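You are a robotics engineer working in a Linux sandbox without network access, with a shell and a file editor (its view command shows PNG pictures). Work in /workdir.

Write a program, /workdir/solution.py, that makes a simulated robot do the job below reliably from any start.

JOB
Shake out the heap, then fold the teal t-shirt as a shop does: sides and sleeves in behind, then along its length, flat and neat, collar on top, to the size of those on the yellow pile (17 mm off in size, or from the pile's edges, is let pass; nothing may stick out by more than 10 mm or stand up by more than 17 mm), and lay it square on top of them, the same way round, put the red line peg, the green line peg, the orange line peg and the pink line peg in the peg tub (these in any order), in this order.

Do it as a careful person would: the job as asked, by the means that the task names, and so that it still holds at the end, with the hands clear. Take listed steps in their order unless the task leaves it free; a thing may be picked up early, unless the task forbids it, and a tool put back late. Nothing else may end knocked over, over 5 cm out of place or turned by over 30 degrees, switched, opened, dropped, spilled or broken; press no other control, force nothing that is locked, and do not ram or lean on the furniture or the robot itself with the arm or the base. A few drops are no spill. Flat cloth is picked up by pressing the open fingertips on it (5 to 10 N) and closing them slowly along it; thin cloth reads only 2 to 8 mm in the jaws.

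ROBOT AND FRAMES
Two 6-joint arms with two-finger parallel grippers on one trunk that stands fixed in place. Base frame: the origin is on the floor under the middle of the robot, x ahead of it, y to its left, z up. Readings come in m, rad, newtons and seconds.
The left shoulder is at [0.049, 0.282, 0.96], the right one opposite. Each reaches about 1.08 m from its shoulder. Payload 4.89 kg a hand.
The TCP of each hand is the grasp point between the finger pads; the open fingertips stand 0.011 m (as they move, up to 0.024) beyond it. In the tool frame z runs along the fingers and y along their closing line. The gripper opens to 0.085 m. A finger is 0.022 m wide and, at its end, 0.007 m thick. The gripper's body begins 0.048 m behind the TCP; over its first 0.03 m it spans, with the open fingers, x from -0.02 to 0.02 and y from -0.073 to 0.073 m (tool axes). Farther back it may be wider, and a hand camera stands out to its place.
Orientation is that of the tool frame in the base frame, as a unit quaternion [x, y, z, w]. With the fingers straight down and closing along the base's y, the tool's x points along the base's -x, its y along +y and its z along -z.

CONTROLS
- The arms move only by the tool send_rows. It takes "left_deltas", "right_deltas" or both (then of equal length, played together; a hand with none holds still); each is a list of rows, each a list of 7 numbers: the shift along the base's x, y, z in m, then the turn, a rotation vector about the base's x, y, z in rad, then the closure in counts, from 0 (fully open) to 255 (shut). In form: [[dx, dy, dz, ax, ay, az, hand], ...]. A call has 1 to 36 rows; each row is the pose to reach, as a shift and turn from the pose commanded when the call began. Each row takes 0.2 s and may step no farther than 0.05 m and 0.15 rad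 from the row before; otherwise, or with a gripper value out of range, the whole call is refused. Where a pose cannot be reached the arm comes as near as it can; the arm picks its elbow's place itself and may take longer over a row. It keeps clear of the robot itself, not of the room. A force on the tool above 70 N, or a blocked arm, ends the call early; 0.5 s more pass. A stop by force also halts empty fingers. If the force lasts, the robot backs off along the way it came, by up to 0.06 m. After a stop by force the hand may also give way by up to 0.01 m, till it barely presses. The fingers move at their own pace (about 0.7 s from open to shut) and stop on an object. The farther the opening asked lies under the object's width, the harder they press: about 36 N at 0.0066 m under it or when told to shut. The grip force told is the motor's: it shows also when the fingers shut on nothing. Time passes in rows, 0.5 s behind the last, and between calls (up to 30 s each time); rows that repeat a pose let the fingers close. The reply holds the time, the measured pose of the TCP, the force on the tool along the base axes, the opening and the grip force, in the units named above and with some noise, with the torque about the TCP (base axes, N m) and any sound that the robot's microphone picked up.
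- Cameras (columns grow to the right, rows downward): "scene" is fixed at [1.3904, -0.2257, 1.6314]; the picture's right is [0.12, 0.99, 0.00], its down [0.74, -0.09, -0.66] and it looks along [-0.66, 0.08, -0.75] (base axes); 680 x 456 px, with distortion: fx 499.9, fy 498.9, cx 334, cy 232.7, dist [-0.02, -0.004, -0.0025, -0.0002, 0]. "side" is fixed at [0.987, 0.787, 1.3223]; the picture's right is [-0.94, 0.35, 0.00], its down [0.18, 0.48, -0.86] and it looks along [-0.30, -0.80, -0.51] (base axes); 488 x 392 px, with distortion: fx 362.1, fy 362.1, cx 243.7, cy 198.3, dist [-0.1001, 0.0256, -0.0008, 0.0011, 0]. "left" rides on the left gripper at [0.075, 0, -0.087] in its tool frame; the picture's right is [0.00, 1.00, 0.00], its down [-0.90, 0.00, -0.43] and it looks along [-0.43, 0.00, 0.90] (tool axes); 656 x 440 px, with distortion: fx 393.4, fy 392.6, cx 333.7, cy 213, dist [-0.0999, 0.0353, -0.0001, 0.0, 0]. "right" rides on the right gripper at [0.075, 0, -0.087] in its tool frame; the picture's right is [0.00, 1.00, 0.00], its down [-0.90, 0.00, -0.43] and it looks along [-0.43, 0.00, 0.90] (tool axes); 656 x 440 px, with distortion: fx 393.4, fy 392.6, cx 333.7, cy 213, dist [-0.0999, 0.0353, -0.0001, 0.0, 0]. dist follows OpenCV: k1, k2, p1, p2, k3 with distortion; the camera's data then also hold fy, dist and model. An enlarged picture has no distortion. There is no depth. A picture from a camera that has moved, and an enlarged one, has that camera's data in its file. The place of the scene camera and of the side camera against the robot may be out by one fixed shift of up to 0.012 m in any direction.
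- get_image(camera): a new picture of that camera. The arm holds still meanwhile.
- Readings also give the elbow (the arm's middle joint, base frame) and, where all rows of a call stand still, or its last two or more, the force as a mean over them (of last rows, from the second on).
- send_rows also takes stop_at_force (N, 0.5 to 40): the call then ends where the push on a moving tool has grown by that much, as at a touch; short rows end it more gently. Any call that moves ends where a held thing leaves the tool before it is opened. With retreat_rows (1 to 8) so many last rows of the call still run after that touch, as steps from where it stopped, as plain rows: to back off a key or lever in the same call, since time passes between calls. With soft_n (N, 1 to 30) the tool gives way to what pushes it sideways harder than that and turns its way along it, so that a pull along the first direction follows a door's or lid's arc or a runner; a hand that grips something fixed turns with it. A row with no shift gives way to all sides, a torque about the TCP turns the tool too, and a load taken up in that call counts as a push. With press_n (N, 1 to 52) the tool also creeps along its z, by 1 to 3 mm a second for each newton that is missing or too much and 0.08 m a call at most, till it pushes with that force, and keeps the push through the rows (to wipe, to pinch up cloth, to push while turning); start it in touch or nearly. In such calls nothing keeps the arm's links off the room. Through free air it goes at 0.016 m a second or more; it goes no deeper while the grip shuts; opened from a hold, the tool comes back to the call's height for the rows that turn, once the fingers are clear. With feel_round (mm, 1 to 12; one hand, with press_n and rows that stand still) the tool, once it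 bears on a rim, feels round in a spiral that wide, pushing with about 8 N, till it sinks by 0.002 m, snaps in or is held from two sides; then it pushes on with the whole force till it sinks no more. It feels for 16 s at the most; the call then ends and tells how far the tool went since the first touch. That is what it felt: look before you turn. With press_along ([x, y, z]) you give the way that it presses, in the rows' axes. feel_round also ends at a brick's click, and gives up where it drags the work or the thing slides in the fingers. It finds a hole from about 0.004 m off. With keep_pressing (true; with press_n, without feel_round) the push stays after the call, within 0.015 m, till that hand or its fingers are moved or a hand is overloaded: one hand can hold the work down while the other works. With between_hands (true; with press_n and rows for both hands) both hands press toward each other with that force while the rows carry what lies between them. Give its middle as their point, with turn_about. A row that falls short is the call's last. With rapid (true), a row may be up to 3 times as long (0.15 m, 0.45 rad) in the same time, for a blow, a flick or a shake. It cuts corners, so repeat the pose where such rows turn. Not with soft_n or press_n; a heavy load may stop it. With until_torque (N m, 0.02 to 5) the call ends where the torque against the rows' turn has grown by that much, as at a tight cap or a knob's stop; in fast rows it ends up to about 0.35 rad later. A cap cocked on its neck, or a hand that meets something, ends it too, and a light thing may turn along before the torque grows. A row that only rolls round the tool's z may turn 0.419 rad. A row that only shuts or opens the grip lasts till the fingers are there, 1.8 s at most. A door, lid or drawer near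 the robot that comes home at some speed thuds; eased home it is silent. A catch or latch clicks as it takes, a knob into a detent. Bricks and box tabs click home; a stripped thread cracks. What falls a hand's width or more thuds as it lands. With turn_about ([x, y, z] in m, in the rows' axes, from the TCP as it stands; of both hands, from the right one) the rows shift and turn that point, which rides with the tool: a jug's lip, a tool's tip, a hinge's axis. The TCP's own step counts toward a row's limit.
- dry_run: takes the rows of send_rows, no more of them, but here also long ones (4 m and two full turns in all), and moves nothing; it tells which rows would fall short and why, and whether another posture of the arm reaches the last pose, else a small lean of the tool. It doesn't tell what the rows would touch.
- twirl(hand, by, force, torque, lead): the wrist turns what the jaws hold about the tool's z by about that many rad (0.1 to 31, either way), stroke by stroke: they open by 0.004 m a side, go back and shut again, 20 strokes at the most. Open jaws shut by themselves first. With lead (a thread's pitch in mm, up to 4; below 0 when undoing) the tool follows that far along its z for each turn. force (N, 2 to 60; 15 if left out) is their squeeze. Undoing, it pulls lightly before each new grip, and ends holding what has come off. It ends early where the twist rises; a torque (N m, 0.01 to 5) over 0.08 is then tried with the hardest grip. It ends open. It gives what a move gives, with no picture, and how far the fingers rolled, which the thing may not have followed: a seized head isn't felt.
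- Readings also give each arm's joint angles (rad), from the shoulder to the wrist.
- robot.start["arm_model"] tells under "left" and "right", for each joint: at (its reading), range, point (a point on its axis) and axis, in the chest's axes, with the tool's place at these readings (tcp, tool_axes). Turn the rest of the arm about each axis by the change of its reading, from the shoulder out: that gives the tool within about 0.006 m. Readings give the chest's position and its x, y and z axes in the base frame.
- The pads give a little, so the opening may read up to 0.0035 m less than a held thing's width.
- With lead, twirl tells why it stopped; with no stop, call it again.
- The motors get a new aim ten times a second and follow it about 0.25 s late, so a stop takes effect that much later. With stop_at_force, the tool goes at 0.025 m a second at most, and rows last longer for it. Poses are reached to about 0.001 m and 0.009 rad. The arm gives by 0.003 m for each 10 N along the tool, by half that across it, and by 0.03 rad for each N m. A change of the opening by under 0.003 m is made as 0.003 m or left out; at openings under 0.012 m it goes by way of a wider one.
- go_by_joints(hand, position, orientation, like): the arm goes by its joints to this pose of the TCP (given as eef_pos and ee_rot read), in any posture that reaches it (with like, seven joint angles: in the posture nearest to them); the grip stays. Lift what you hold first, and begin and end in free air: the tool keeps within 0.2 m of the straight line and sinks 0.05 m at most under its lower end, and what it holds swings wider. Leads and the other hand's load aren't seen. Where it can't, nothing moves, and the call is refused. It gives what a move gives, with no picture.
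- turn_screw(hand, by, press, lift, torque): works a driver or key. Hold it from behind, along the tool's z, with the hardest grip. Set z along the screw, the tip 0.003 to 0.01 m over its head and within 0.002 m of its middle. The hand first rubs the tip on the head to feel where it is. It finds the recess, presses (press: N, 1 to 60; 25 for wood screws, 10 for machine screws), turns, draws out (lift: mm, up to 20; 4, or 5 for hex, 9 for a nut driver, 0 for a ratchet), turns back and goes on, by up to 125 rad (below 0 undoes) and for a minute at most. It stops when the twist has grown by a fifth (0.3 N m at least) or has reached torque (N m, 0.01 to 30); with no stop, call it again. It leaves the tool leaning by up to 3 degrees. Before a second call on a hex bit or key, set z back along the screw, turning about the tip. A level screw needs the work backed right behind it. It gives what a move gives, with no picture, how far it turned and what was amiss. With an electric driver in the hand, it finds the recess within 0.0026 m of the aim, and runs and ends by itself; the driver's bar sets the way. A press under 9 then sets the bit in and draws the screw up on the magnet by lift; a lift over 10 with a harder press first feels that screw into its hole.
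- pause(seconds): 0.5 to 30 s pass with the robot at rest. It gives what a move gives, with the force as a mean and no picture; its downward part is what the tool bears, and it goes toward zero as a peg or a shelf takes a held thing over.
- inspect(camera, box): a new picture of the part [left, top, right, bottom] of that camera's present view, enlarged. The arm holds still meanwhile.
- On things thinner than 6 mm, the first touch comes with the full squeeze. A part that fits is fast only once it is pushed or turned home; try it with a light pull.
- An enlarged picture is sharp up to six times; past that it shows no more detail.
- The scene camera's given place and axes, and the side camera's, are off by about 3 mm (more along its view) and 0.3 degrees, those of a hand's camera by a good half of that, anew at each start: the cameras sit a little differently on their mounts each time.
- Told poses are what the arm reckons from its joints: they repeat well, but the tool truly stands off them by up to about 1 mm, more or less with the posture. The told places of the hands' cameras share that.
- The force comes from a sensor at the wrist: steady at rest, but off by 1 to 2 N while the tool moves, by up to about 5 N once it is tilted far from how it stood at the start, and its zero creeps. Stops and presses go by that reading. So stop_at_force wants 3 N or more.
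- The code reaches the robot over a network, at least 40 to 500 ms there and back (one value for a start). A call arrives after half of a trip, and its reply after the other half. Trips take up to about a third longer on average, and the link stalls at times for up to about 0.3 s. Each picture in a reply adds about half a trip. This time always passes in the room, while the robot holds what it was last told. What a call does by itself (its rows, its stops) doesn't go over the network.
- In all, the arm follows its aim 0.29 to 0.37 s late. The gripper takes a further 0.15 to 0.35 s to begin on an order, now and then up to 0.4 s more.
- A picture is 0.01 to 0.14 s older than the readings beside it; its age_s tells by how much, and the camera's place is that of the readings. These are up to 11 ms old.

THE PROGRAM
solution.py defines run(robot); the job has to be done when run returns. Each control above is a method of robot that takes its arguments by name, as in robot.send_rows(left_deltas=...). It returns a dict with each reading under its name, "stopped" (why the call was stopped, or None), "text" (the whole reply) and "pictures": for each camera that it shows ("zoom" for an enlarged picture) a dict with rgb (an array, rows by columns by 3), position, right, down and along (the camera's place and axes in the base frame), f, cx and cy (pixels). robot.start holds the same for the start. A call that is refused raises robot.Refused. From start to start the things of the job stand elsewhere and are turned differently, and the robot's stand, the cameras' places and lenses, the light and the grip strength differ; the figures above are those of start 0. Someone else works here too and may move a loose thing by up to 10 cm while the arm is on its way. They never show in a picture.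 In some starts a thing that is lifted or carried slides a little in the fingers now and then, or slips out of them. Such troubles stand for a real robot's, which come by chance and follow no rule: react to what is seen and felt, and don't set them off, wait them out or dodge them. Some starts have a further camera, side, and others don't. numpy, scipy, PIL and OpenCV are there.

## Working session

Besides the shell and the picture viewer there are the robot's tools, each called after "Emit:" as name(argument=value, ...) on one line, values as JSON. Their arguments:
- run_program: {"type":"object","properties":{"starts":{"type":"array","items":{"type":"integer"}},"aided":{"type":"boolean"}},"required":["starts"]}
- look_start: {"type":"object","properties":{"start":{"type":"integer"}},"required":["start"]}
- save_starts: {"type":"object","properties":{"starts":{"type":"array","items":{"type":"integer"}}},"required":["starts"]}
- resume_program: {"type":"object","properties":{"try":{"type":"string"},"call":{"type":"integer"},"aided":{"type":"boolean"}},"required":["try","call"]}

Start 0 reads:
t: 0.0
left_eef_pos: [0.5019, 0.2503, 1.0504]
left_ee_rot: [0.0, 1.0, 0.0, 0.0]
left_contact_force: [0.0, 0.0, 0.0]
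left_wrist_torque: [0.0, 0.0, 0.0]
left_width: 0.0852
left_gripper_force: 0.1
left_joint angles: [0.08, -0.065, 0.0, 1.871, 1.808, 1.571, 0.08]
left_elbow: [0.0319, 0.415, 1.3841]
right_eef_pos: [0.5212, -0.2071, 1.0304]
right_ee_rot: [0.001, 1.0, 0.001, 0.001]
right_contact_force: [0.0, 0.0, 0.0]
right_wrist_torque: [0.0, 0.0, 0.0]
right_width: 0.0852
right_gripper_force: 0.0
right_joint angles: [0.166, 0.033, 0.0, 1.827, 1.862, 1.571, 0.168]
right_elbow: [0.0731, -0.4111, 1.3849]
chest position: [-0.0001, -0.0, 0.9599]
chest axes: [[1.0, 0.0, 0.0], [0.0, 1.0, 0.0], [0.0, 0.0, 1.0]]
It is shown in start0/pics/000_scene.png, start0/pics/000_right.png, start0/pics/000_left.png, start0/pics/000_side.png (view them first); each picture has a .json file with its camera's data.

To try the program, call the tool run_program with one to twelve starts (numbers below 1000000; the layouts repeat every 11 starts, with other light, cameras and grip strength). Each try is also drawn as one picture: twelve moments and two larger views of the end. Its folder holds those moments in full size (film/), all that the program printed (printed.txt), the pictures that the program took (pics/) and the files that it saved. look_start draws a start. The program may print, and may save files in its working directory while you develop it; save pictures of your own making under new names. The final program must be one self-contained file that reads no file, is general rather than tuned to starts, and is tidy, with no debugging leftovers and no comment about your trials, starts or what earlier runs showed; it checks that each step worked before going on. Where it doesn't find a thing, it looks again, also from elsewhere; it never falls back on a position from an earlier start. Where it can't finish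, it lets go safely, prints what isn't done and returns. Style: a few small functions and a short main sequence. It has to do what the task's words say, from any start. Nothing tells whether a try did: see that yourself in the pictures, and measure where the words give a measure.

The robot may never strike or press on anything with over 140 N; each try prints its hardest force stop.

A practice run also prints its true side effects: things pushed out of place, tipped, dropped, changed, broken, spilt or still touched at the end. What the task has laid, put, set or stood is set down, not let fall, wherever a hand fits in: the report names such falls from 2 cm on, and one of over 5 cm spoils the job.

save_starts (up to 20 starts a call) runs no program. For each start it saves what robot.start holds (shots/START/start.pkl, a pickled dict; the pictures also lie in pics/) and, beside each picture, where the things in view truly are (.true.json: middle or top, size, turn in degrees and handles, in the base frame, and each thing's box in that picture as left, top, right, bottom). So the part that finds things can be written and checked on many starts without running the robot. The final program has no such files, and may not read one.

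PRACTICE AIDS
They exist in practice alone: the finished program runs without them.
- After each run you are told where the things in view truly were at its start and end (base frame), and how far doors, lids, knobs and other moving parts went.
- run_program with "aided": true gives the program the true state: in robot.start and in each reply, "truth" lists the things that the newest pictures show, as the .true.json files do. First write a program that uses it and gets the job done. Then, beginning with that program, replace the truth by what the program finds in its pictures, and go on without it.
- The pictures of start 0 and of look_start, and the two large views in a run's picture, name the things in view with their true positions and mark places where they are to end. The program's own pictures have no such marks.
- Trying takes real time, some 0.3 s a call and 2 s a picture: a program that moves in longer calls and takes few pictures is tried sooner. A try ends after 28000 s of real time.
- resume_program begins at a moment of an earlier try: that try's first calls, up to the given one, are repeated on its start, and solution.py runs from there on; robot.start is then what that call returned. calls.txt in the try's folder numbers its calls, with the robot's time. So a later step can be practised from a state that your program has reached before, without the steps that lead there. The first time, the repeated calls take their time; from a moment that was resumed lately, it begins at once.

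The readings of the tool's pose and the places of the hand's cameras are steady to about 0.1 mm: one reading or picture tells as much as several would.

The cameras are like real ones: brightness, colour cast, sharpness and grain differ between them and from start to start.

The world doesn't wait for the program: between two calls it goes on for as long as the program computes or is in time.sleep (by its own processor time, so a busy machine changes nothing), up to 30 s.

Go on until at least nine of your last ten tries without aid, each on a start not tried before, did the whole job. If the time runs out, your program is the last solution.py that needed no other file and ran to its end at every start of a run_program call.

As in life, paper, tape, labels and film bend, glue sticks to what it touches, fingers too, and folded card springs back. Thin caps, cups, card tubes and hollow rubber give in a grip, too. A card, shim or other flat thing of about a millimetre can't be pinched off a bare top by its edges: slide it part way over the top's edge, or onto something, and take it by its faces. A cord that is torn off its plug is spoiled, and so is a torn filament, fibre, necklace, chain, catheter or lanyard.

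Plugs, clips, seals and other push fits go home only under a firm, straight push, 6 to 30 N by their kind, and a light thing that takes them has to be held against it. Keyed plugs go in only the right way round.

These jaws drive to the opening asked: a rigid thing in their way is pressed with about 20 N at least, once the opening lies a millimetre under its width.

```bash
cd /workdir; ls -laR . | head -50; cat start0/pics/*.json; nproc; free -g; python3 -V; pip list 2>/dev/null
```

```text
.:
total 16
drwxr-xr-x  4 agent agent 4096 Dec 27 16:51 .
drwxr-xr-x 22 root  root  4096 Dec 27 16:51 ..
drwxr-xr-x  2 agent agent 4096 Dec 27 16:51 pics
drwxr-xr-x  3 agent agent 4096 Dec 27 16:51 start0

./pics:
total 8
drwxr-xr-x 2 agent agent 4096 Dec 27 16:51 .
drwxr-xr-x 4 agent agent 4096 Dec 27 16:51 ..

./start0:
total 12
drwxr-xr-x 3 agent agent 4096 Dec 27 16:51 .
drwxr-xr-x 4 agent agent 4096 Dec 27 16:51 ..
drwxr-xr-x 2 agent agent 4096 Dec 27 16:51 pics

./start0/pics:
total 1340
drwxr-xr-x 2 agent agent   4096 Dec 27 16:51 .
drwxr-xr-x 3 agent agent   4096 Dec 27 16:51 ..
-rw-r--r-- 1 agent agent    273 Jan  1  1970 000_left.json
-rw-r--r-- 1 agent agent 325043 Jan  1  1970 000_left.png
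-rw-r--r-- 1 agent agent    272 Jan  1  1970 000_right.json
-rw-r--r-- 1 agent agent 310112 Jan  1  1970 000_right.png
-rw-r--r-- 1 agent agent    275 Jan  1  1970 000_scene.json
-rw-r--r-- 1 agent agent 404199 Jan  1  1970 000_scene.png
-rw-r--r-- 1 agent agent    274 Jan  1  1970 000_side.json
-rw-r--r-- 1 agent agent 301808 Jan  1  1970 000_side.png
{"position": [0.4271, 0.2503, 1.1381], "right": [-0.0008, 1.0, -0.0018], "down": [0.9022, 0.0014, 0.4314], "along": [0.4314, -0.0013, -0.9022], "f": 393.4, "cx": 333.7, "cy": 213.0, "fy": 392.6, "dist": [-0.0999, 0.0353, -0.0001, 0.0, 0], "model": "radial", "age_s": 0.016}{"position": [0.4463, -0.2066, 1.1179], "right": [0.0013, 1.0, -0.0001], "down": [0.902, -0.0011, 0.4317], "along": [0.4317, -0.0006, -0.902], "f": 393.4, "cx": 333.7, "cy": 213.0, "fy": 392.6, "dist": [-0.0999, 0.0353, -0.0001, 0.0, 0], "model": "radial", "age_s": 0.049}{"position": [1.3904, -0.2257, 1.6314], "right": [0.1244, 0.9922, 0.0], "down": [0.7415, -0.093, -0.6645], "along": [-0.6593, 0.0827, -0.7473], "f": 499.9, "cx": 334.0, "cy": 232.7, "fy": 498.9, "dist": [-0.02, -0.004, -0.0025, -0.0002, 0], "model": "radial", "age_s": 0.112}{"position": [0.987, 0.787, 1.3223], "right": [-0.9365, 0.3507, 0.0], "down": [0.1795, 0.4794, -0.859], "along": [-0.3012, -0.8045, -0.5119], "f": 362.1, "cx": 243.7, "cy": 198.3, "fy": 362.1, "dist": [-0.1001, 0.0256, -0.0008, 0.0011, 0], "model": "radial", "age_s": 0.066}2
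               total        used        free      shared  buff/cache   available
Mem:               3           0           3           0           0           3
Swap:              0           0           0
Python 3.13.15
```

View /workdir/start0/pics/000_scene.png

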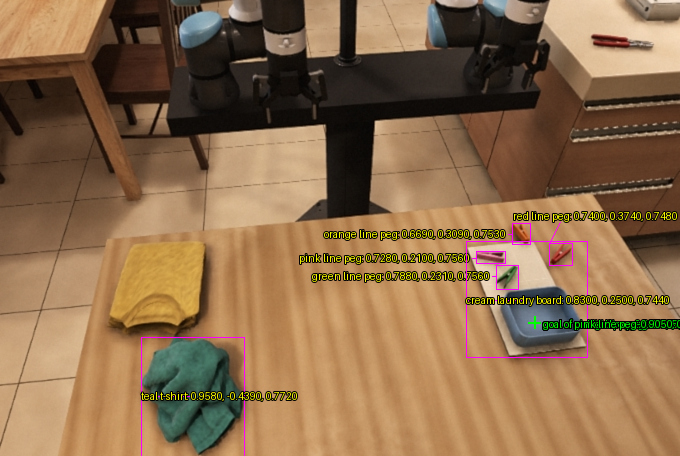

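View /workdir/start0/pics/000_side.png

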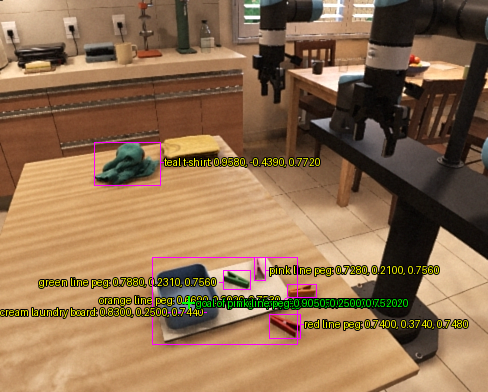

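View /workdir/start0/pics/000_left.png

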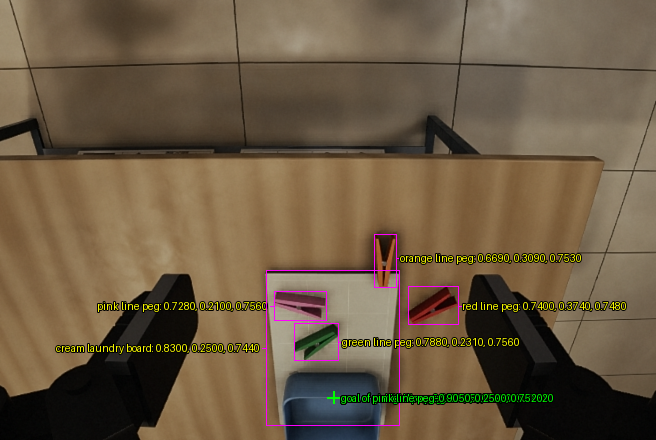

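View /workdir/start0/pics/000_right.png

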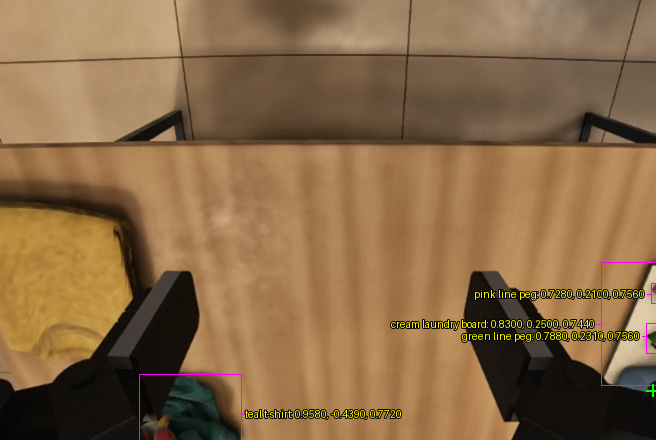

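Emit:
save_starts(starts=[0,1,2,3,4,5,6,7,8,9,10,11,12,13,14,15,16,17,18,19])

```text
shots/0: start.pkl, pics/000_scene.true.json, pics/000_right.true.json, pics/000_left.true.json, pics/000_side.true.json
shots/1: start.pkl, pics/000_scene.true.json, pics/000_right.true.json, pics/000_left.true.json, pics/000_side.true.json
shots/2: start.pkl, pics/000_scene.true.json, pics/000_right.true.json, pics/000_left.true.json, pics/000_side.true.json
shots/3: start.pkl, pics/000_scene.true.json, pics/000_right.true.json, pics/000_left.true.json, pics/000_side.true.json
shots/4: start.pkl, pics/000_scene.true.json, pics/000_right.true.json, pics/000_left.true.json, pics/000_side.true.json
shots/5: start.pkl, pics/000_scene.true.json, pics/000_right.true.json, pics/000_left.true.json, pics/000_side.true.json
shots/6: start.pkl, pics/000_scene.true.json, pics/000_right.true.json, pics/000_left.true.json, pics/000_side.true.json
shots/7: start.pkl, pics/000_scene.true.json, pics/000_right.true.json, pics/000_left.true.json, pics/000_side.true.json
shots/8: start.pkl, pics/000_scene.true.json, pics/000_right.true.json, pics/000_left.true.json, pics/000_side.true.json
shots/9: start.pkl, pics/000_scene.true.json, pics/000_right.true.json, pics/000_left.true.json, pics/000_side.true.json
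shots/10: start.pkl, pics/000_scene.true.json, pics/000_right.true.json, pics/000_left.true.json, pics/000_side.true.json
shots/11: start.pkl, pics/000_scene.true.json, pics/000_right.true.json, pics/000_left.true.json, pics/000_side.true.json
shots/12: start.pkl, pics/000_scene.true.json, pics/000_right.true.json, pics/000_left.true.json, pics/000_side.true.json
shots/13: start.pkl, pics/000_scene.true.json, pics/000_right.true.json, pics/000_left.true.json, pics/000_side.true.json
shots/14: start.pkl, pics/000_scene.true.json, pics/000_right.true.json, pics/000_left.true.json, pics/000_side.true.json
shots/15: start.pkl, pics/000_scene.true.json, pics/000_right.true.json, pics/000_left.true.json, pics/000_side.true.json
shots/16: start.pkl, pics/000_scene.true.json, pics/000_right.true.json, pics/000_left.true.json, pics/000_side.true.json
shots/17: start.pkl, pics/000_scene.true.json, pics/000_right.true.json, pics/000_left.true.json, pics/000_side.true.json
shots/18: start.pkl, pics/000_scene.true.json, pics/000_right.true.json, pics/000_left.true.json, pics/000_side.true.json
shots/19: start.pkl, pics/000_scene.true.json, pics/000_right.true.json, pics/000_left.true.json, pics/000_side.true.json
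```

```bash
cd /workdir; ls -la shots/0 shots/0/pics; cat shots/0/pics/000_scene.true.json; python3 -c "
import pickle
d=pickle.load(open('shots/0/start.pkl','rb'))
for k,v in d.items():
    if k=='pictures':
        for c,p in v.items(): print(c,{a:(b if a!='rgb' else b.shape) for a,b in p.items()})
    else: print(k,v)
"; python3 -c "
import numpy, scipy, cv2, PIL; print(numpy.__version__, scipy.__version__, cv2.__version__, PIL.__version__)
import pkgutil; print([m.name for m in pkgutil.iter_modules() if 'site-packages' in str(getattr(m.module_finder,'path',''))])"; which gcc g++ cc clang tcc
```

```text
shots/0:
total 3180
drwxr-xr-x  3 agent agent    4096 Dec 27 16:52 .
drwxr-xr-x 22 agent agent    4096 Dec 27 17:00 ..
drwxr-xr-x  2 agent agent    4096 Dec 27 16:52 pics
-rw-r--r--  1 agent agent 3241460 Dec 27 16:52 start.pkl

shots/0/pics:
total 1384
drwxr-xr-x 2 agent agent   4096 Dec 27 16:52 .
drwxr-xr-x 3 agent agent   4096 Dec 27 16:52 ..
-rw-r--r-- 1 agent agent    273 Jan  1  1970 000_left.json
-rw-r--r-- 1 agent agent 334268 Jan  1  1970 000_left.png
-rw-r--r-- 1 agent agent   1327 Jan  1  1970 000_left.true.json
-rw-r--r-- 1 agent agent    272 Jan  1  1970 000_right.json
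-rw-r--r-- 1 agent agent 321756 Jan  1  1970 000_right.png
-rw-r--r-- 1 agent agent   1298 Jan  1  1970 000_right.true.json
-rw-r--r-- 1 agent agent    275 Jan  1  1970 000_scene.json
-rw-r--r-- 1 agent agent 408930 Jan  1  1970 000_scene.png
-rw-r--r-- 1 agent agent   1356 Jan  1  1970 000_scene.true.json
-rw-r--r-- 1 agent agent    274 Jan  1  1970 000_side.json
-rw-r--r-- 1 agent agent 305131 Jan  1  1970 000_side.png
-rw-r--r-- 1 agent agent   1355 Jan  1  1970 000_side.true.json
{"time_s": 0.0, "things": [{"name": "teal t-shirt", "centre": [0.958, -0.439, 0.772], "corners": [[1.026, -0.355, 0.742], [0.849, -0.47, 0.745], [0.882, -0.522, 0.744], [1.084, -0.424, 0.748]], "top_z": 0.851, "own_corners": [[0.941, -0.516, 0.741], [0.953, -0.444, 0.741], [1.066, -0.417, 0.741], [0.87, -0.471, 0.741]], "lies_open": 0.21, "neck": [1.002, -0.364, 0.745], "box": [141, 337, 244, 456]}, {"name": "red line peg", "centre": [0.74, 0.374, 0.748], "size": [0.022, 0.06, 0.016], "yaw": 36.0, "tilt": 0, "foot_top_z": [0.74, 0.756], "box": [549, 243, 572, 265]}, {"name": "tub", "top": [0.905, 0.25, 0.752], "size": [0.124, 0.104], "yaw": -90.0}, {"name": "green line peg", "centre": [0.788, 0.231, 0.756], "size": [0.022, 0.06, 0.016], "yaw": -141.0, "tilt": 0, "foot_top_z": [0.748, 0.764], "box": [496, 265, 518, 289]}, {"name": "orange line peg", "centre": [0.669, 0.309, 0.753], "size": [0.022, 0.06, 0.016], "yaw": 90.0, "tilt": 9, "foot_top_z": [0.74, 0.765], "box": [512, 223, 530, 244]}, {"name": "pink line peg", "centre": [0.728, 0.21, 0.756], "size": [0.022, 0.06, 0.016], "yaw": -15.0, "tilt": 0, "foot_top_z": [0.748, 0.764], "box": [476, 251, 505, 263]}, {"name": "cream laundry board", "centre": [0.83, 0.25, 0.744], "size": [0.16, 0.28, 0.008], "yaw": -90.0, "tilt": 0, "foot_top_z": [0.74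, 0.748], "box": [466, 241, 587, 357]}]}stopped None
text t: 0.0
left_eef_pos: [0.5019, 0.2503, 1.0504]
left_ee_rot: [0.0, 1.0, 0.0, 0.0]
left_contact_force: [0.0, 0.0, 0.0]
left_wrist_torque: [0.0, 0.0, 0.0]
left_width: 0.0852
left_gripper_force: 0.1
left_joint angles: [0.08, -0.065, 0.0, 1.871, 1.808, 1.571, 0.08]
left_elbow: [0.0319, 0.415, 1.3841]
right_eef_pos: [0.5212, -0.2071, 1.0304]
right_ee_rot: [0.001, 1.0, 0.001, 0.001]
right_contact_force: [0.0, 0.0, 0.0]
right_wrist_torque: [0.0, 0.0, 0.0]
right_width: 0.0852
right_gripper_force: 0.0
right_joint angles: [0.166, 0.033, 0.0, 1.827, 1.862, 1.571, 0.168]
right_elbow: [0.0731, -0.4111, 1.3849]
chest position: [-0.0001, -0.0, 0.9599]
chest axes: [[1.0, 0.0, 0.0], [0.0, 1.0, 0.0], [0.0, 0.0, 1.0]]
t 0.0
left_eef_pos [0.5019, 0.2503, 1.0504]
left_ee_rot [0.0, 1.0, 0.0, 0.0]
left_contact_force [0.0, 0.0, 0.0]
left_wrist_torque [0.0, 0.0, 0.0]
left_width 0.0852
left_gripper_force 0.1
left_joint angles [0.08, -0.065, 0.0, 1.871, 1.808, 1.571, 0.08]
left_elbow [0.0319, 0.415, 1.3841]
right_eef_pos [0.5212, -0.2071, 1.0304]
right_ee_rot [0.001, 1.0, 0.001, 0.001]
right_contact_force [0.0, 0.0, 0.0]
right_wrist_torque [0.0, 0.0, 0.0]
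right_width 0.0852
right_gripper_force 0.0
right_joint angles [0.166, 0.033, 0.0, 1.827, 1.862, 1.571, 0.168]
right_elbow [0.0731, -0.4111, 1.3849]
chest position [-0.0001, -0.0, 0.9599]
chest axes [[1.0, 0.0, 0.0], [0.0, 1.0, 0.0], [0.0, 0.0, 1.0]]
scene {'position': array([ 1.3904, -0.2257,  1.6314]), 'right': array([0.1244, 0.9922, 0.    ]), 'down': array([ 0.7415, -0.093 , -0.6645]), 'along': array([-0.6593,  0.0827, -0.7473]), 'f': 499.9, 'cx': 334.0, 'cy': 232.7, 'fy': 498.9, 'dist': array([-0.02  , -0.004 , -0.0025, -0.0002,  0.    ]), 'model': 'radial', 'age_s': 0.112, 'rgb': (456, 680, 3)}
right {'position': array([ 0.4463, -0.2066,  1.1179]), 'right': array([ 1.3e-03,  1.0e+00, -1.0e-04]), 'down': array([ 0.902 , -0.0011,  0.4317]), 'along': array([ 4.317e-01, -6.000e-04, -9.020e-01]), 'f': 393.4, 'cx': 333.7, 'cy': 213.0, 'fy': 392.6, 'dist': array([-0.0999,  0.0353, -0.0001,  0.    ,  0.    ]), 'model': 'radial', 'age_s': 0.049, 'rgb': (440, 656, 3)}
left {'position': array([0.4271, 0.2503, 1.1381]), 'right': array([-8.0e-04,  1.0e+00, -1.8e-03]), 'down': array([0.9022, 0.0014, 0.4314]), 'along': array([ 0.4314, -0.0013, -0.9022]), 'f': 393.4, 'cx': 333.7, 'cy': 213.0, 'fy': 392.6, 'dist': array([-0.0999,  0.0353, -0.0001,  0.    ,  0.    ]), 'model': 'radial', 'age_s': 0.016, 'rgb': (440, 656, 3)}
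side {'position': array([0.987 , 0.787 , 1.3223]), 'right': array([-0.9365,  0.3507,  0.    ]), 'down': array([ 0.1795,  0.4794, -0.859 ]), 'along': array([-0.3012, -0.8045, -0.5119]), 'f': 362.1, 'cx': 243.7, 'cy': 198.3, 'fy': 362.1, 'dist': array([-0.1001,  0.0256, -0.0008,  0.0011,  0.    ]), 'model': 'radial', 'age_s': 0.066, 'rgb': (392, 488, 3)}
arm_model {'left': {'at': [0.07941, -0.06493, 0.0, 1.87187, 1.80746, 1.5708, 0.07959], 'range': [[-2.96706, 2.96706], [-1.65806, 1.95477], [0.0, 0.0], [0.03491, 2.86234], [-1.15192, 4.76475], [-2.96706, 2.96706], [-3.05433, 3.05433]], 'point': [[0.06, 0.42, 0.0], [0.0491, 0.2824, 0.0], [0.0491, 0.2824, 0.0], [0.032, 0.4152, 0.4241], [0.4119, 0.385, 0.3324], [0.4018, 0.2584, 0.3324], [0.5016, 0.2504, 0.2325]], 'axis': [[0.0, 0.0, -1.0], [0.0793, 0.9968, 0.0], [0.0, 0.0, 0.0], [0.0793, 0.9968, 0.0], [-0.0793, -0.9968, 0.0], [0.9968, -0.0793, 0.0005], [-0.0005, 0.0001, 1.0]], 'slides': [False, False, False, False, False, False, False], 'tcp': [0.5016, 0.2504, 0.0904], 'tool_axes': [[-1.0, -0.0001, -0.0005], [-0.0001, 1.0, -0.0001], [0.0005, -0.0001, -1.0]]}, 'right': {'at': [0.16546, 0.03368, 0.0, 1.82788, 1.86279, 1.5701, 0.1672], 'range': [[-2.96706, 2.96706], [-1.65806, 1.95477], [0.0, 0.0], [0.03491, 2.86234], [-1.15192, 4.76475], [-2.96706, 2.96706], [-3.05433, 3.05433]], 'point': [[0.06, -0.42, 0.0], [0.0373, -0.2839, 0.0], [0.0373, -0.2839, 0.0], [0.073, -0.4107, 0.4248], [0.4434, -0.3489, 0.3124], [0.4225, -0.2236, 0.3124], [0.5212, -0.207, 0.2125]], 'axis': [[0.0, 0.0, 1.0], [-0.1648, 0.9863, 0.0], [0.0, 0.0, 0.0], [-0.1648, 0.9863, 0.0], [0.1648, -0.9863, 0.0], [-0.9863, -0.1648, -0.0012], [0.0011, 0.0009, -1.0]], 'slides': [False, False, False, False, False, False, False], 'tcp': [0.5214, -0.2069, 0.0704], 'tool_axes':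 [[-1.0, 0.0018, -0.0011], [0.0018, 1.0, 0.0009], [0.0011, 0.0009, -1.0]]}}
2.3.5 1.16.1 4.12.0 12.3.0
['OpenGL', 'PIL', 'absl', 'etils', 'fsspec', 'glfw', 'importlib_resources', 'mujoco', 'numpy', 'scipy', 'typing_extensions', 'zipp']which: no gcc in (/usr/local/sbin:/usr/local/bin:/usr/sbin:/usr/bin:/sbin:/bin)
which: no g++ in (/usr/local/sbin:/usr/local/bin:/usr/sbin:/usr/bin:/sbin:/bin)
which: no cc in (/usr/local/sbin:/usr/local/bin:/usr/sbin:/usr/bin:/sbin:/bin)
which: no clang in (/usr/local/sbin:/usr/local/bin:/usr/sbin:/usr/bin:/sbin:/bin)
which: no tcc in (/usr/local/sbin:/usr/local/bin:/usr/sbin:/usr/bin:/sbin:/bin)
```

```bash
cd /workdir; mkdir -p dev v; cat > dev/mont.py <<'E'
import sys, numpy as np, cv2
def mont(ims, cols, out, scale=1.0, labels=None):
    ims=[cv2.imread(i) if isinstance(i,str) else i for i in ims]
    h=max(i.shape[0] for i in ims); w=max(i.shape[1] for i in ims)
    rows=(len(ims)+cols-1)//cols
    M=np.zeros((rows*h,cols*w,3),np.uint8)
    for k,i in enumerate(ims):
        if i.ndim==2: i=cv2.cvtColor(i,cv2.COLOR_GRAY2BGR)
        i=i.copy()
        if labels: cv2.putText(i,str(labels[k]),(5,int(18/scale)),0,0.55/scale,(255,255,255),max(1,int(1.5/scale)))
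        M[(k//cols)*h:(k//cols)*h+i.shape[0],(k%cols)*w:(k%cols)*w+i.shape[1]]=i
    if scale!=1: M=cv2.resize(M,None,fx=scale,fy=scale,interpolation=cv2.INTER_AREA)
    cv2.imwrite(out,M)
if __name__=='__main__':
    import os
    mont(sys.argv[4:],int(sys.argv[2]),sys.argv[1],float(sys.argv[3]),[os.path.basename(a)[:-4] for a in sys.argv[4:]])
E
python3 -c "
import sys; sys.path.insert(0,'dev')
from mont import *
mont([f'shots/{i}/pics/000_scene.png' for i in range(12)],3,'v/a.png',0.85,list(range(12)))
"
python3 - <<'E'
import json,pickle,glob,os
import numpy as np
for i in range(20):
    d=pickle.load(open(f'shots/{i}/start.pkl','rb'))
    T={}
    for f in glob.glob(f'shots/{i}/pics/*.true.json'):
        for t in json.load(open(f))['things']: T[t['name']]=t
    p=d['pictures']['scene']
    print(i,list(d['pictures']),p['position'],p['along'].round(2),p['f'],p['rgb'].shape,d['pictures']['left']['f'],d['pictures']['left']['rgb'].shape,d['chest position'],d['left_eef_pos'],d['right_eef_pos'])
    if i<12:
      for n,t in T.items():
        print('    ',n,t.get('centre',t.get('top')),t.get('size'),t.get('yaw'),t.get('tilt'),t.get('top_z'),t.get('lies_open'))
E
```

```text
0 ['scene', 'right', 'left', 'side'] [ 1.3904 -0.2257  1.6314] [-0.66  0.08 -0.75] 499.9 (456, 680, 3) 393.4 (440, 656, 3) [-0.0001, -0.0, 0.9599] [0.5019, 0.2503, 1.0504] [0.5212, -0.2071, 1.0304]
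     teal t-shirt [0.958, -0.439, 0.772] None None None 0.851 0.21
     red line peg [0.74, 0.374, 0.748] [0.022, 0.06, 0.016] 36.0 0 None None
     tub [0.905, 0.25, 0.752] [0.124, 0.104] -90.0 None None None
     green line peg [0.788, 0.231, 0.756] [0.022, 0.06, 0.016] -141.0 0 None None
     orange line peg [0.669, 0.309, 0.753] [0.022, 0.06, 0.016] 90.0 9 None None
     pink line peg [0.728, 0.21, 0.756] [0.022, 0.06, 0.016] -15.0 0 None None
     cream laundry board [0.83, 0.25, 0.744] [0.16, 0.28, 0.008] -90.0 0 None None
1 ['scene', 'right', 'left', 'side'] [1.2179 0.5309 1.6349] [-0.43 -0.42 -0.8 ] 408.1 (456, 680, 3) 393.4 (440, 656, 3) [0.0001, 0.0001, 0.9601] [0.5548, 0.4182, 1.0583] [0.552, -0.0978, 1.0865]
     teal t-shirt [1.018, -0.317, 0.772] None None None 0.851 0.2
     red line peg [0.79, 0.49, 0.756] [0.022, 0.06, 0.016] -10.0 0 None None
     tub [0.905, 0.45, 0.752] [0.124, 0.104] -90.0 None None None
     green line peg [0.744, 0.275, 0.748] [0.022, 0.06, 0.016] 145.0 0 None None
     orange line peg [0.727, 0.538, 0.754] [0.022, 0.06, 0.016] 42.0 13 None None
     pink line peg [0.728, 0.41, 0.756] [0.022, 0.06, 0.016] -15.0 0 None None
     folded yellow t-shirt [0.752, -0.204, 0.75] [0.189, 0.229, 0.021] -89.0 0 None None
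     cream laundry board [0.83, 0.45, 0.744] [0.16, 0.28, 0.008] -90.0 0 None None
2 ['scene', 'right', 'left', 'side'] [ 1.0463 -0.6884  1.5815] [-0.29  0.62 -0.73] 407.9 (456, 680, 3) 393.4 (440, 656, 3) [-0.0001, 0.0, 0.9602] [0.6358, 0.3653, 1.1034] [0.6338, -0.2286, 1.0347]
     teal t-shirt [1.022, -0.39, 0.772] None None None 0.851 0.2
     red line peg [0.822, 0.401, 0.756] [0.022, 0.06, 0.016] 86.0 0 None None
     tub [0.937, 0.379, 0.752] [0.124, 0.104] -92.0 None None None
     green line peg [0.758, 0.207, 0.748] [0.022, 0.06, 0.016] 7.0 0 None None
     orange line peg [0.647, 0.364, 0.748] [0.022, 0.06, 0.016] 156.0 0 None None
     pink line peg [0.759, 0.345, 0.756] [0.022, 0.06, 0.016] -17.0 0 None None
     folded yellow t-shirt [0.724, -0.293, 0.75] [0.189, 0.229, 0.021] -105.0 0 None None
     cream laundry board [0.862, 0.381, 0.744] [0.16, 0.28, 0.008] -92.0 0 None None
3 ['scene', 'right', 'left', 'side'] [ 1.4487 -0.4064  1.4145] [-0.74  0.36 -0.57] 498.5 (456, 680, 3) 393.4 (440, 656, 3) [-0.0001, 0.0001, 0.9601] [0.5107, 0.3756, 1.0863] [0.5497, -0.1088, 1.0065]
     teal t-shirt [0.959, -0.361, 0.772] None None None 0.851 0.2
     red line peg [0.793, 0.418, 0.756] [0.022, 0.06, 0.016] -10.0 0 None None
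     tub [0.908, 0.378, 0.752] [0.124, 0.104] -90.0 None None None
     green line peg [0.798, 0.191, 0.748] [0.022, 0.06, 0.016] 156.0 0 None None
     orange line peg [0.734, 0.474, 0.753] [0.022, 0.06, 0.016] 23.0 10 None None
     pink line peg [0.722, 0.289, 0.754] [0.022, 0.06, 0.016] -2.0 12 None None
     folded yellow t-shirt [0.731, -0.286, 0.75] [0.189, 0.229, 0.021] -106.0 0 None None
4 ['scene', 'right', 'left', 'side'] [ 1.484  -0.5912  1.8176] [-0.53  0.46 -0.71] 609.4 (456, 680, 3) 393.4 (440, 656, 3) [0.0001, 0.0001, 0.96] [0.5434, 0.5177, 1.0053] [0.5498, -0.1087, 1.0705]
     teal t-shirt [0.982, -0.281, 0.772] None None None 0.851 0.2
     red line peg [0.779, 0.445, 0.756] [0.022, 0.06, 0.016] -127.0 0 None None
     tub [0.853, 0.556, 0.75] [0.124, 0.104] 173.0 None None None
     green line peg [0.795, 0.302, 0.748] [0.022, 0.06, 0.016] 169.0 0 None None
     orange line peg [0.676, 0.499, 0.753] [0.022, 0.06, 0.016] 161.0 14 None None
     pink line peg [0.698, 0.407, 0.756] [0.022, 0.06, 0.016] 13.0 0 None None
     folded yellow t-shirt [0.707, -0.215, 0.75] [0.189, 0.229, 0.021] -89.0 0 None None
     cream laundry board [0.83, 0.45, 0.744] [0.16, 0.28, 0.008] -90.0 0 None None
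     peg tub [0.853, 0.558, 0.768] [0.13, 0.11, 0.045] 173.0 5 None None
5 ['scene', 'right', 'left', 'side'] [1.1728 0.4916 1.762 ] [-0.35 -0.35 -0.87] 399.1 (456, 680, 3) 393.4 (440, 656, 3) [0.0001, -0.0001, 0.9602] [0.509, 0.3987, 1.0736] [0.5594, -0.0344, 1.0205]
     teal t-shirt [0.988, -0.285, 0.772] None None None 0.851 0.21
     red line peg [0.743, 0.583, 0.748] [0.022, 0.06, 0.016] 4.0 0 None None
     tub [0.862, 0.557, 0.75] [0.124, 0.104] -92.0 None None None
     green line peg [0.79, 0.41, 0.756] [0.022, 0.06, 0.016] 10.0 0 None None
     orange line peg [0.693, 0.575, 0.748] [0.022, 0.06, 0.016] -176.0 0 None None
     pink line peg [0.707, 0.431, 0.756] [0.022, 0.06, 0.016] -145.0 0 None None
     folded yellow t-shirt [0.704, -0.186, 0.75] [0.189, 0.229, 0.021] -99.0 0 None None
6 ['scene', 'right', 'left', 'side'] [1.3812 0.5179 1.4665] [-0.62 -0.45 -0.64] 478.4 (456, 680, 3) 393.4 (440, 656, 3) [0.0001, -0.0001, 0.9601] [0.6183, 0.4629, 1.0935] [0.5652, -0.1834, 1.0104]
     teal t-shirt [0.965, -0.367, 0.772] None None None 0.851 0.2
     red line peg [0.857, 0.489, 0.748] [0.022, 0.06, 0.016] 74.0 0 None None
     tub [0.905, 0.35, 0.752] [0.124, 0.104] -90.0 None None None
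     green line peg [0.807, 0.325, 0.756] [0.022, 0.06, 0.016] 175.0 0 None None
     orange line peg [0.743, 0.479, 0.748] [0.022, 0.06, 0.016] 9.0 0 None None
     pink line peg [0.707, 0.3, 0.756] [0.022, 0.06, 0.016] 1.0 0 None None
     folded yellow t-shirt [0.713, -0.421, 0.75] [0.189, 0.229, 0.021] -85.0 0 None None
     cream laundry board [0.83, 0.35, 0.744] [0.16, 0.28, 0.008] -90.0 0 None None
7 ['scene', 'right', 'left', 'side'] [1.5214 0.1418 1.5264] [-0.72 -0.17 -0.67] 498.5 (456, 680, 3) 393.4 (440, 656, 3) [-0.0002, 0.0, 0.9602] [0.5094, 0.3738, 1.0313] [0.6211, -0.1681, 1.1]
     teal t-shirt [1.012, -0.407, 0.772] None None None 0.851 0.21
     red line peg [0.814, 0.381, 0.756] [0.022, 0.06, 0.016] -156.0 0 None None
     tub [0.93, 0.379, 0.752] [0.124, 0.104] -91.0 None None None
     green line peg [0.763, 0.222, 0.748] [0.022, 0.06, 0.016] -127.0 0 None None
     orange line peg [0.643, 0.384, 0.748] [0.022, 0.06, 0.016] -91.0 0 None None
     pink line peg [0.753, 0.342, 0.756] [0.022, 0.06, 0.016] -16.0 0 None None
     folded yellow t-shirt [0.726, -0.384, 0.75] [0.189, 0.229, 0.021] -86.0 0 None None
     cream laundry board [0.855, 0.38, 0.744] [0.16, 0.28, 0.008] -91.0 0 None None
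8 ['scene', 'right', 'left', 'side'] [1.3084 0.4031 1.5806] [-0.51 -0.43 -0.75] 445.6 (456, 680, 3) 393.4 (440, 656, 3) [0.0002, -0.0, 0.96] [0.6324, 0.3218, 1.0816] [0.5414, -0.1444, 1.04]
     teal t-shirt [0.993, -0.476, 0.772] None None None 0.851 0.2
     red line peg [0.746, 0.395, 0.753] [0.022, 0.06, 0.016] 61.0 9 None None
     tub [0.905, 0.3, 0.752] [0.124, 0.104] -90.0 None None None
     green line peg [0.765, 0.127, 0.748] [0.022, 0.06, 0.016] -71.0 0 None None
     orange line peg [0.652, 0.326, 0.748] [0.022, 0.06, 0.016] -8.0 0 None None
     pink line peg [0.717, 0.278, 0.756] [0.022, 0.06, 0.016] -116.0 0 None None
     folded yellow t-shirt [0.709, -0.35, 0.75] [0.189, 0.229, 0.021] -88.0 0 None None
     cream laundry board [0.83, 0.3, 0.744] [0.16, 0.28, 0.008] -90.0 0 None None
     peg tub [0.905, 0.3, 0.77] [0.13, 0.11, 0.045] -90.0 0 None None
9 ['scene', 'right', 'left', 'side'] [ 1.1832 -0.5769  1.5749] [-0.44  0.51 -0.74] 433.9 (456, 680, 3) 393.4 (440, 656, 3) [-0.0001, -0.0002, 0.9599] [0.625, 0.4202, 1.0425] [0.5511, -0.1011, 1.092]
     teal t-shirt [0.951, -0.343, 0.772] None None None 0.851 0.21
     red line peg [0.829, 0.361, 0.756] [0.022, 0.06, 0.016] 171.0 0 None None
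     tub [0.93, 0.37, 0.752] [0.124, 0.104] -85.0 None None None
     green line peg [0.773, 0.189, 0.748] [0.022, 0.06, 0.016] -137.0 0 None None
     orange line peg [0.794, 0.439, 0.756] [0.022, 0.06, 0.016] 175.0 16 None None
     pink line peg [0.717, 0.322, 0.756] [0.022, 0.06, 0.016] -51.0 17 None None
     cream laundry board [0.855, 0.363, 0.744] [0.16, 0.28, 0.008] -85.0 0 None None
     folded yellow t-shirt [0.725, -0.306, 0.75] [0.189, 0.229, 0.021] -68.0 0 None None
     peg tub [0.93, 0.37, 0.77] [0.13, 0.11, 0.045] -85.0 0 None None
10 ['scene', 'right', 'left', 'side'] [1.3789 0.0721 1.6322] [-0.61 -0.18 -0.77] 451.5 (456, 680, 3) 393.4 (440, 656, 3) [0.0001, 0.0002, 0.9602] [0.6703, 0.3835, 1.0309] [0.5384, -0.1558, 1.0673]
     teal t-shirt [0.968, -0.463, 0.772] None None None 0.851 0.21
     red line peg [0.79, 0.29, 0.756] [0.022, 0.06, 0.016] -10.0 0 None None
     tub [0.905, 0.25, 0.752] [0.124, 0.104] -90.0 None None None
     green line peg [0.804, 0.104, 0.748] [0.022, 0.06, 0.016] 61.0 0 None None
     orange line peg [0.705, 0.343, 0.753] [0.022, 0.06, 0.016] 54.0 12 None None
     pink line peg [0.687, 0.195, 0.756] [0.022, 0.06, 0.016] -58.0 17 None None
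     cream laundry board [0.83, 0.25, 0.744] [0.16, 0.28, 0.008] -90.0 0 None None
     peg tub [0.905, 0.25, 0.77] [0.13, 0.11, 0.045] -90.0 0 None None
     folded yellow t-shirt [0.697, -0.417, 0.75] [0.189, 0.229, 0.021] -91.0 0 None None
11 ['scene', 'right', 'left', 'side'] [ 0.9429 -0.5981  1.729 ] [-0.19  0.45 -0.87] 389.9 (456, 680, 3) 393.4 (440, 656, 3) [-0.0, -0.0, 0.9601] [0.5518, 0.2278, 1.0784] [0.6007, -0.2238, 1.0989]
     teal t-shirt [0.958, -0.439, 0.772] None None None 0.851 0.21
     red line peg [0.74, 0.374, 0.748] [0.022, 0.06, 0.016] 36.0 0 None None
     tub [0.905, 0.25, 0.752] [0.124, 0.104] -90.0 None None None
     green line peg [0.788, 0.231, 0.756] [0.022, 0.06, 0.016] -141.0 0 None None
     orange line peg [0.669, 0.309, 0.753] [0.022, 0.06, 0.016] 90.0 9 None None
     pink line peg [0.728, 0.21, 0.756] [0.022, 0.06, 0.016] -15.0 0 None None
     cream laundry board [0.83, 0.25, 0.744] [0.16, 0.28, 0.008] -90.0 0 None None
12 ['scene', 'right', 'left', 'side'] [1.5607 0.1043 1.4351] [-0.82 -0.06 -0.57] 490.7 (456, 680, 3) 393.4 (440, 656, 3) [0.0, -0.0001, 0.9602] [0.5274, 0.3468, 1.0544] [0.5566, -0.0658, 1.0705]
13 ['scene', 'right', 'left', 'side'] [ 0.9733 -0.7055  1.5639] [-0.22  0.65 -0.73] 424.6 (456, 680, 3) 393.4 (440, 656, 3) [-0.0, 0.0001, 0.9599] [0.6311, 0.4656, 1.0189] [0.5844, -0.2092, 1.0509]
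14 ['scene', 'right', 'left', 'side'] [1.3195 0.2184 1.6719] [-0.51 -0.25 -0.82] 475.9 (456, 680, 3) 393.4 (440, 656, 3) [0.0001, 0.0002, 0.9602] [0.6603, 0.3224, 1.0103] [0.6039, -0.1752, 1.0973]
15 ['scene', 'right', 'left', 'side'] [ 1.3552 -0.4771  1.4604] [-0.62  0.48 -0.62] 485.1 (456, 680, 3) 393.4 (440, 656, 3) [-0.0, -0.0001, 0.96] [0.4959, 0.4649, 1.0421] [0.5533, -0.0902, 1.0682]
16 ['scene', 'right', 'left', 'side'] [1.3544 0.3155 1.7069] [-0.55 -0.21 -0.81] 485.1 (456, 680, 3) 393.4 (440, 656, 3) [0.0, 0.0, 0.96] [0.4759, 0.4982, 1.0452] [0.5583, -0.0405, 1.0917]
17 ['scene', 'right', 'left', 'side'] [0.9113 0.5717 1.729 ] [-0.18 -0.48 -0.86] 359.3 (456, 680, 3) 393.4 (440, 656, 3) [0.0, 0.0001, 0.96] [0.4955, 0.2619, 1.104] [0.5561, -0.0691, 1.0606]
18 ['scene', 'right', 'left', 'side'] [ 1.6184 -0.0921  1.3934] [-0.86  0.06 -0.51] 494.7 (456, 680, 3) 393.4 (440, 656, 3) [-0.0, -0.0, 0.9601] [0.5635, 0.4106, 1.105] [0.5416, -0.1456, 1.0358]
19 ['scene', 'right', 'left', 'side'] [ 1.1413 -0.5404  1.6618] [-0.4   0.42 -0.82] 373.3 (456, 680, 3) 393.4 (440, 656, 3) [0.0002, 0.0, 0.9599] [0.5616, 0.3079, 1.1109] [0.6285, -0.2744, 1.0324]
```

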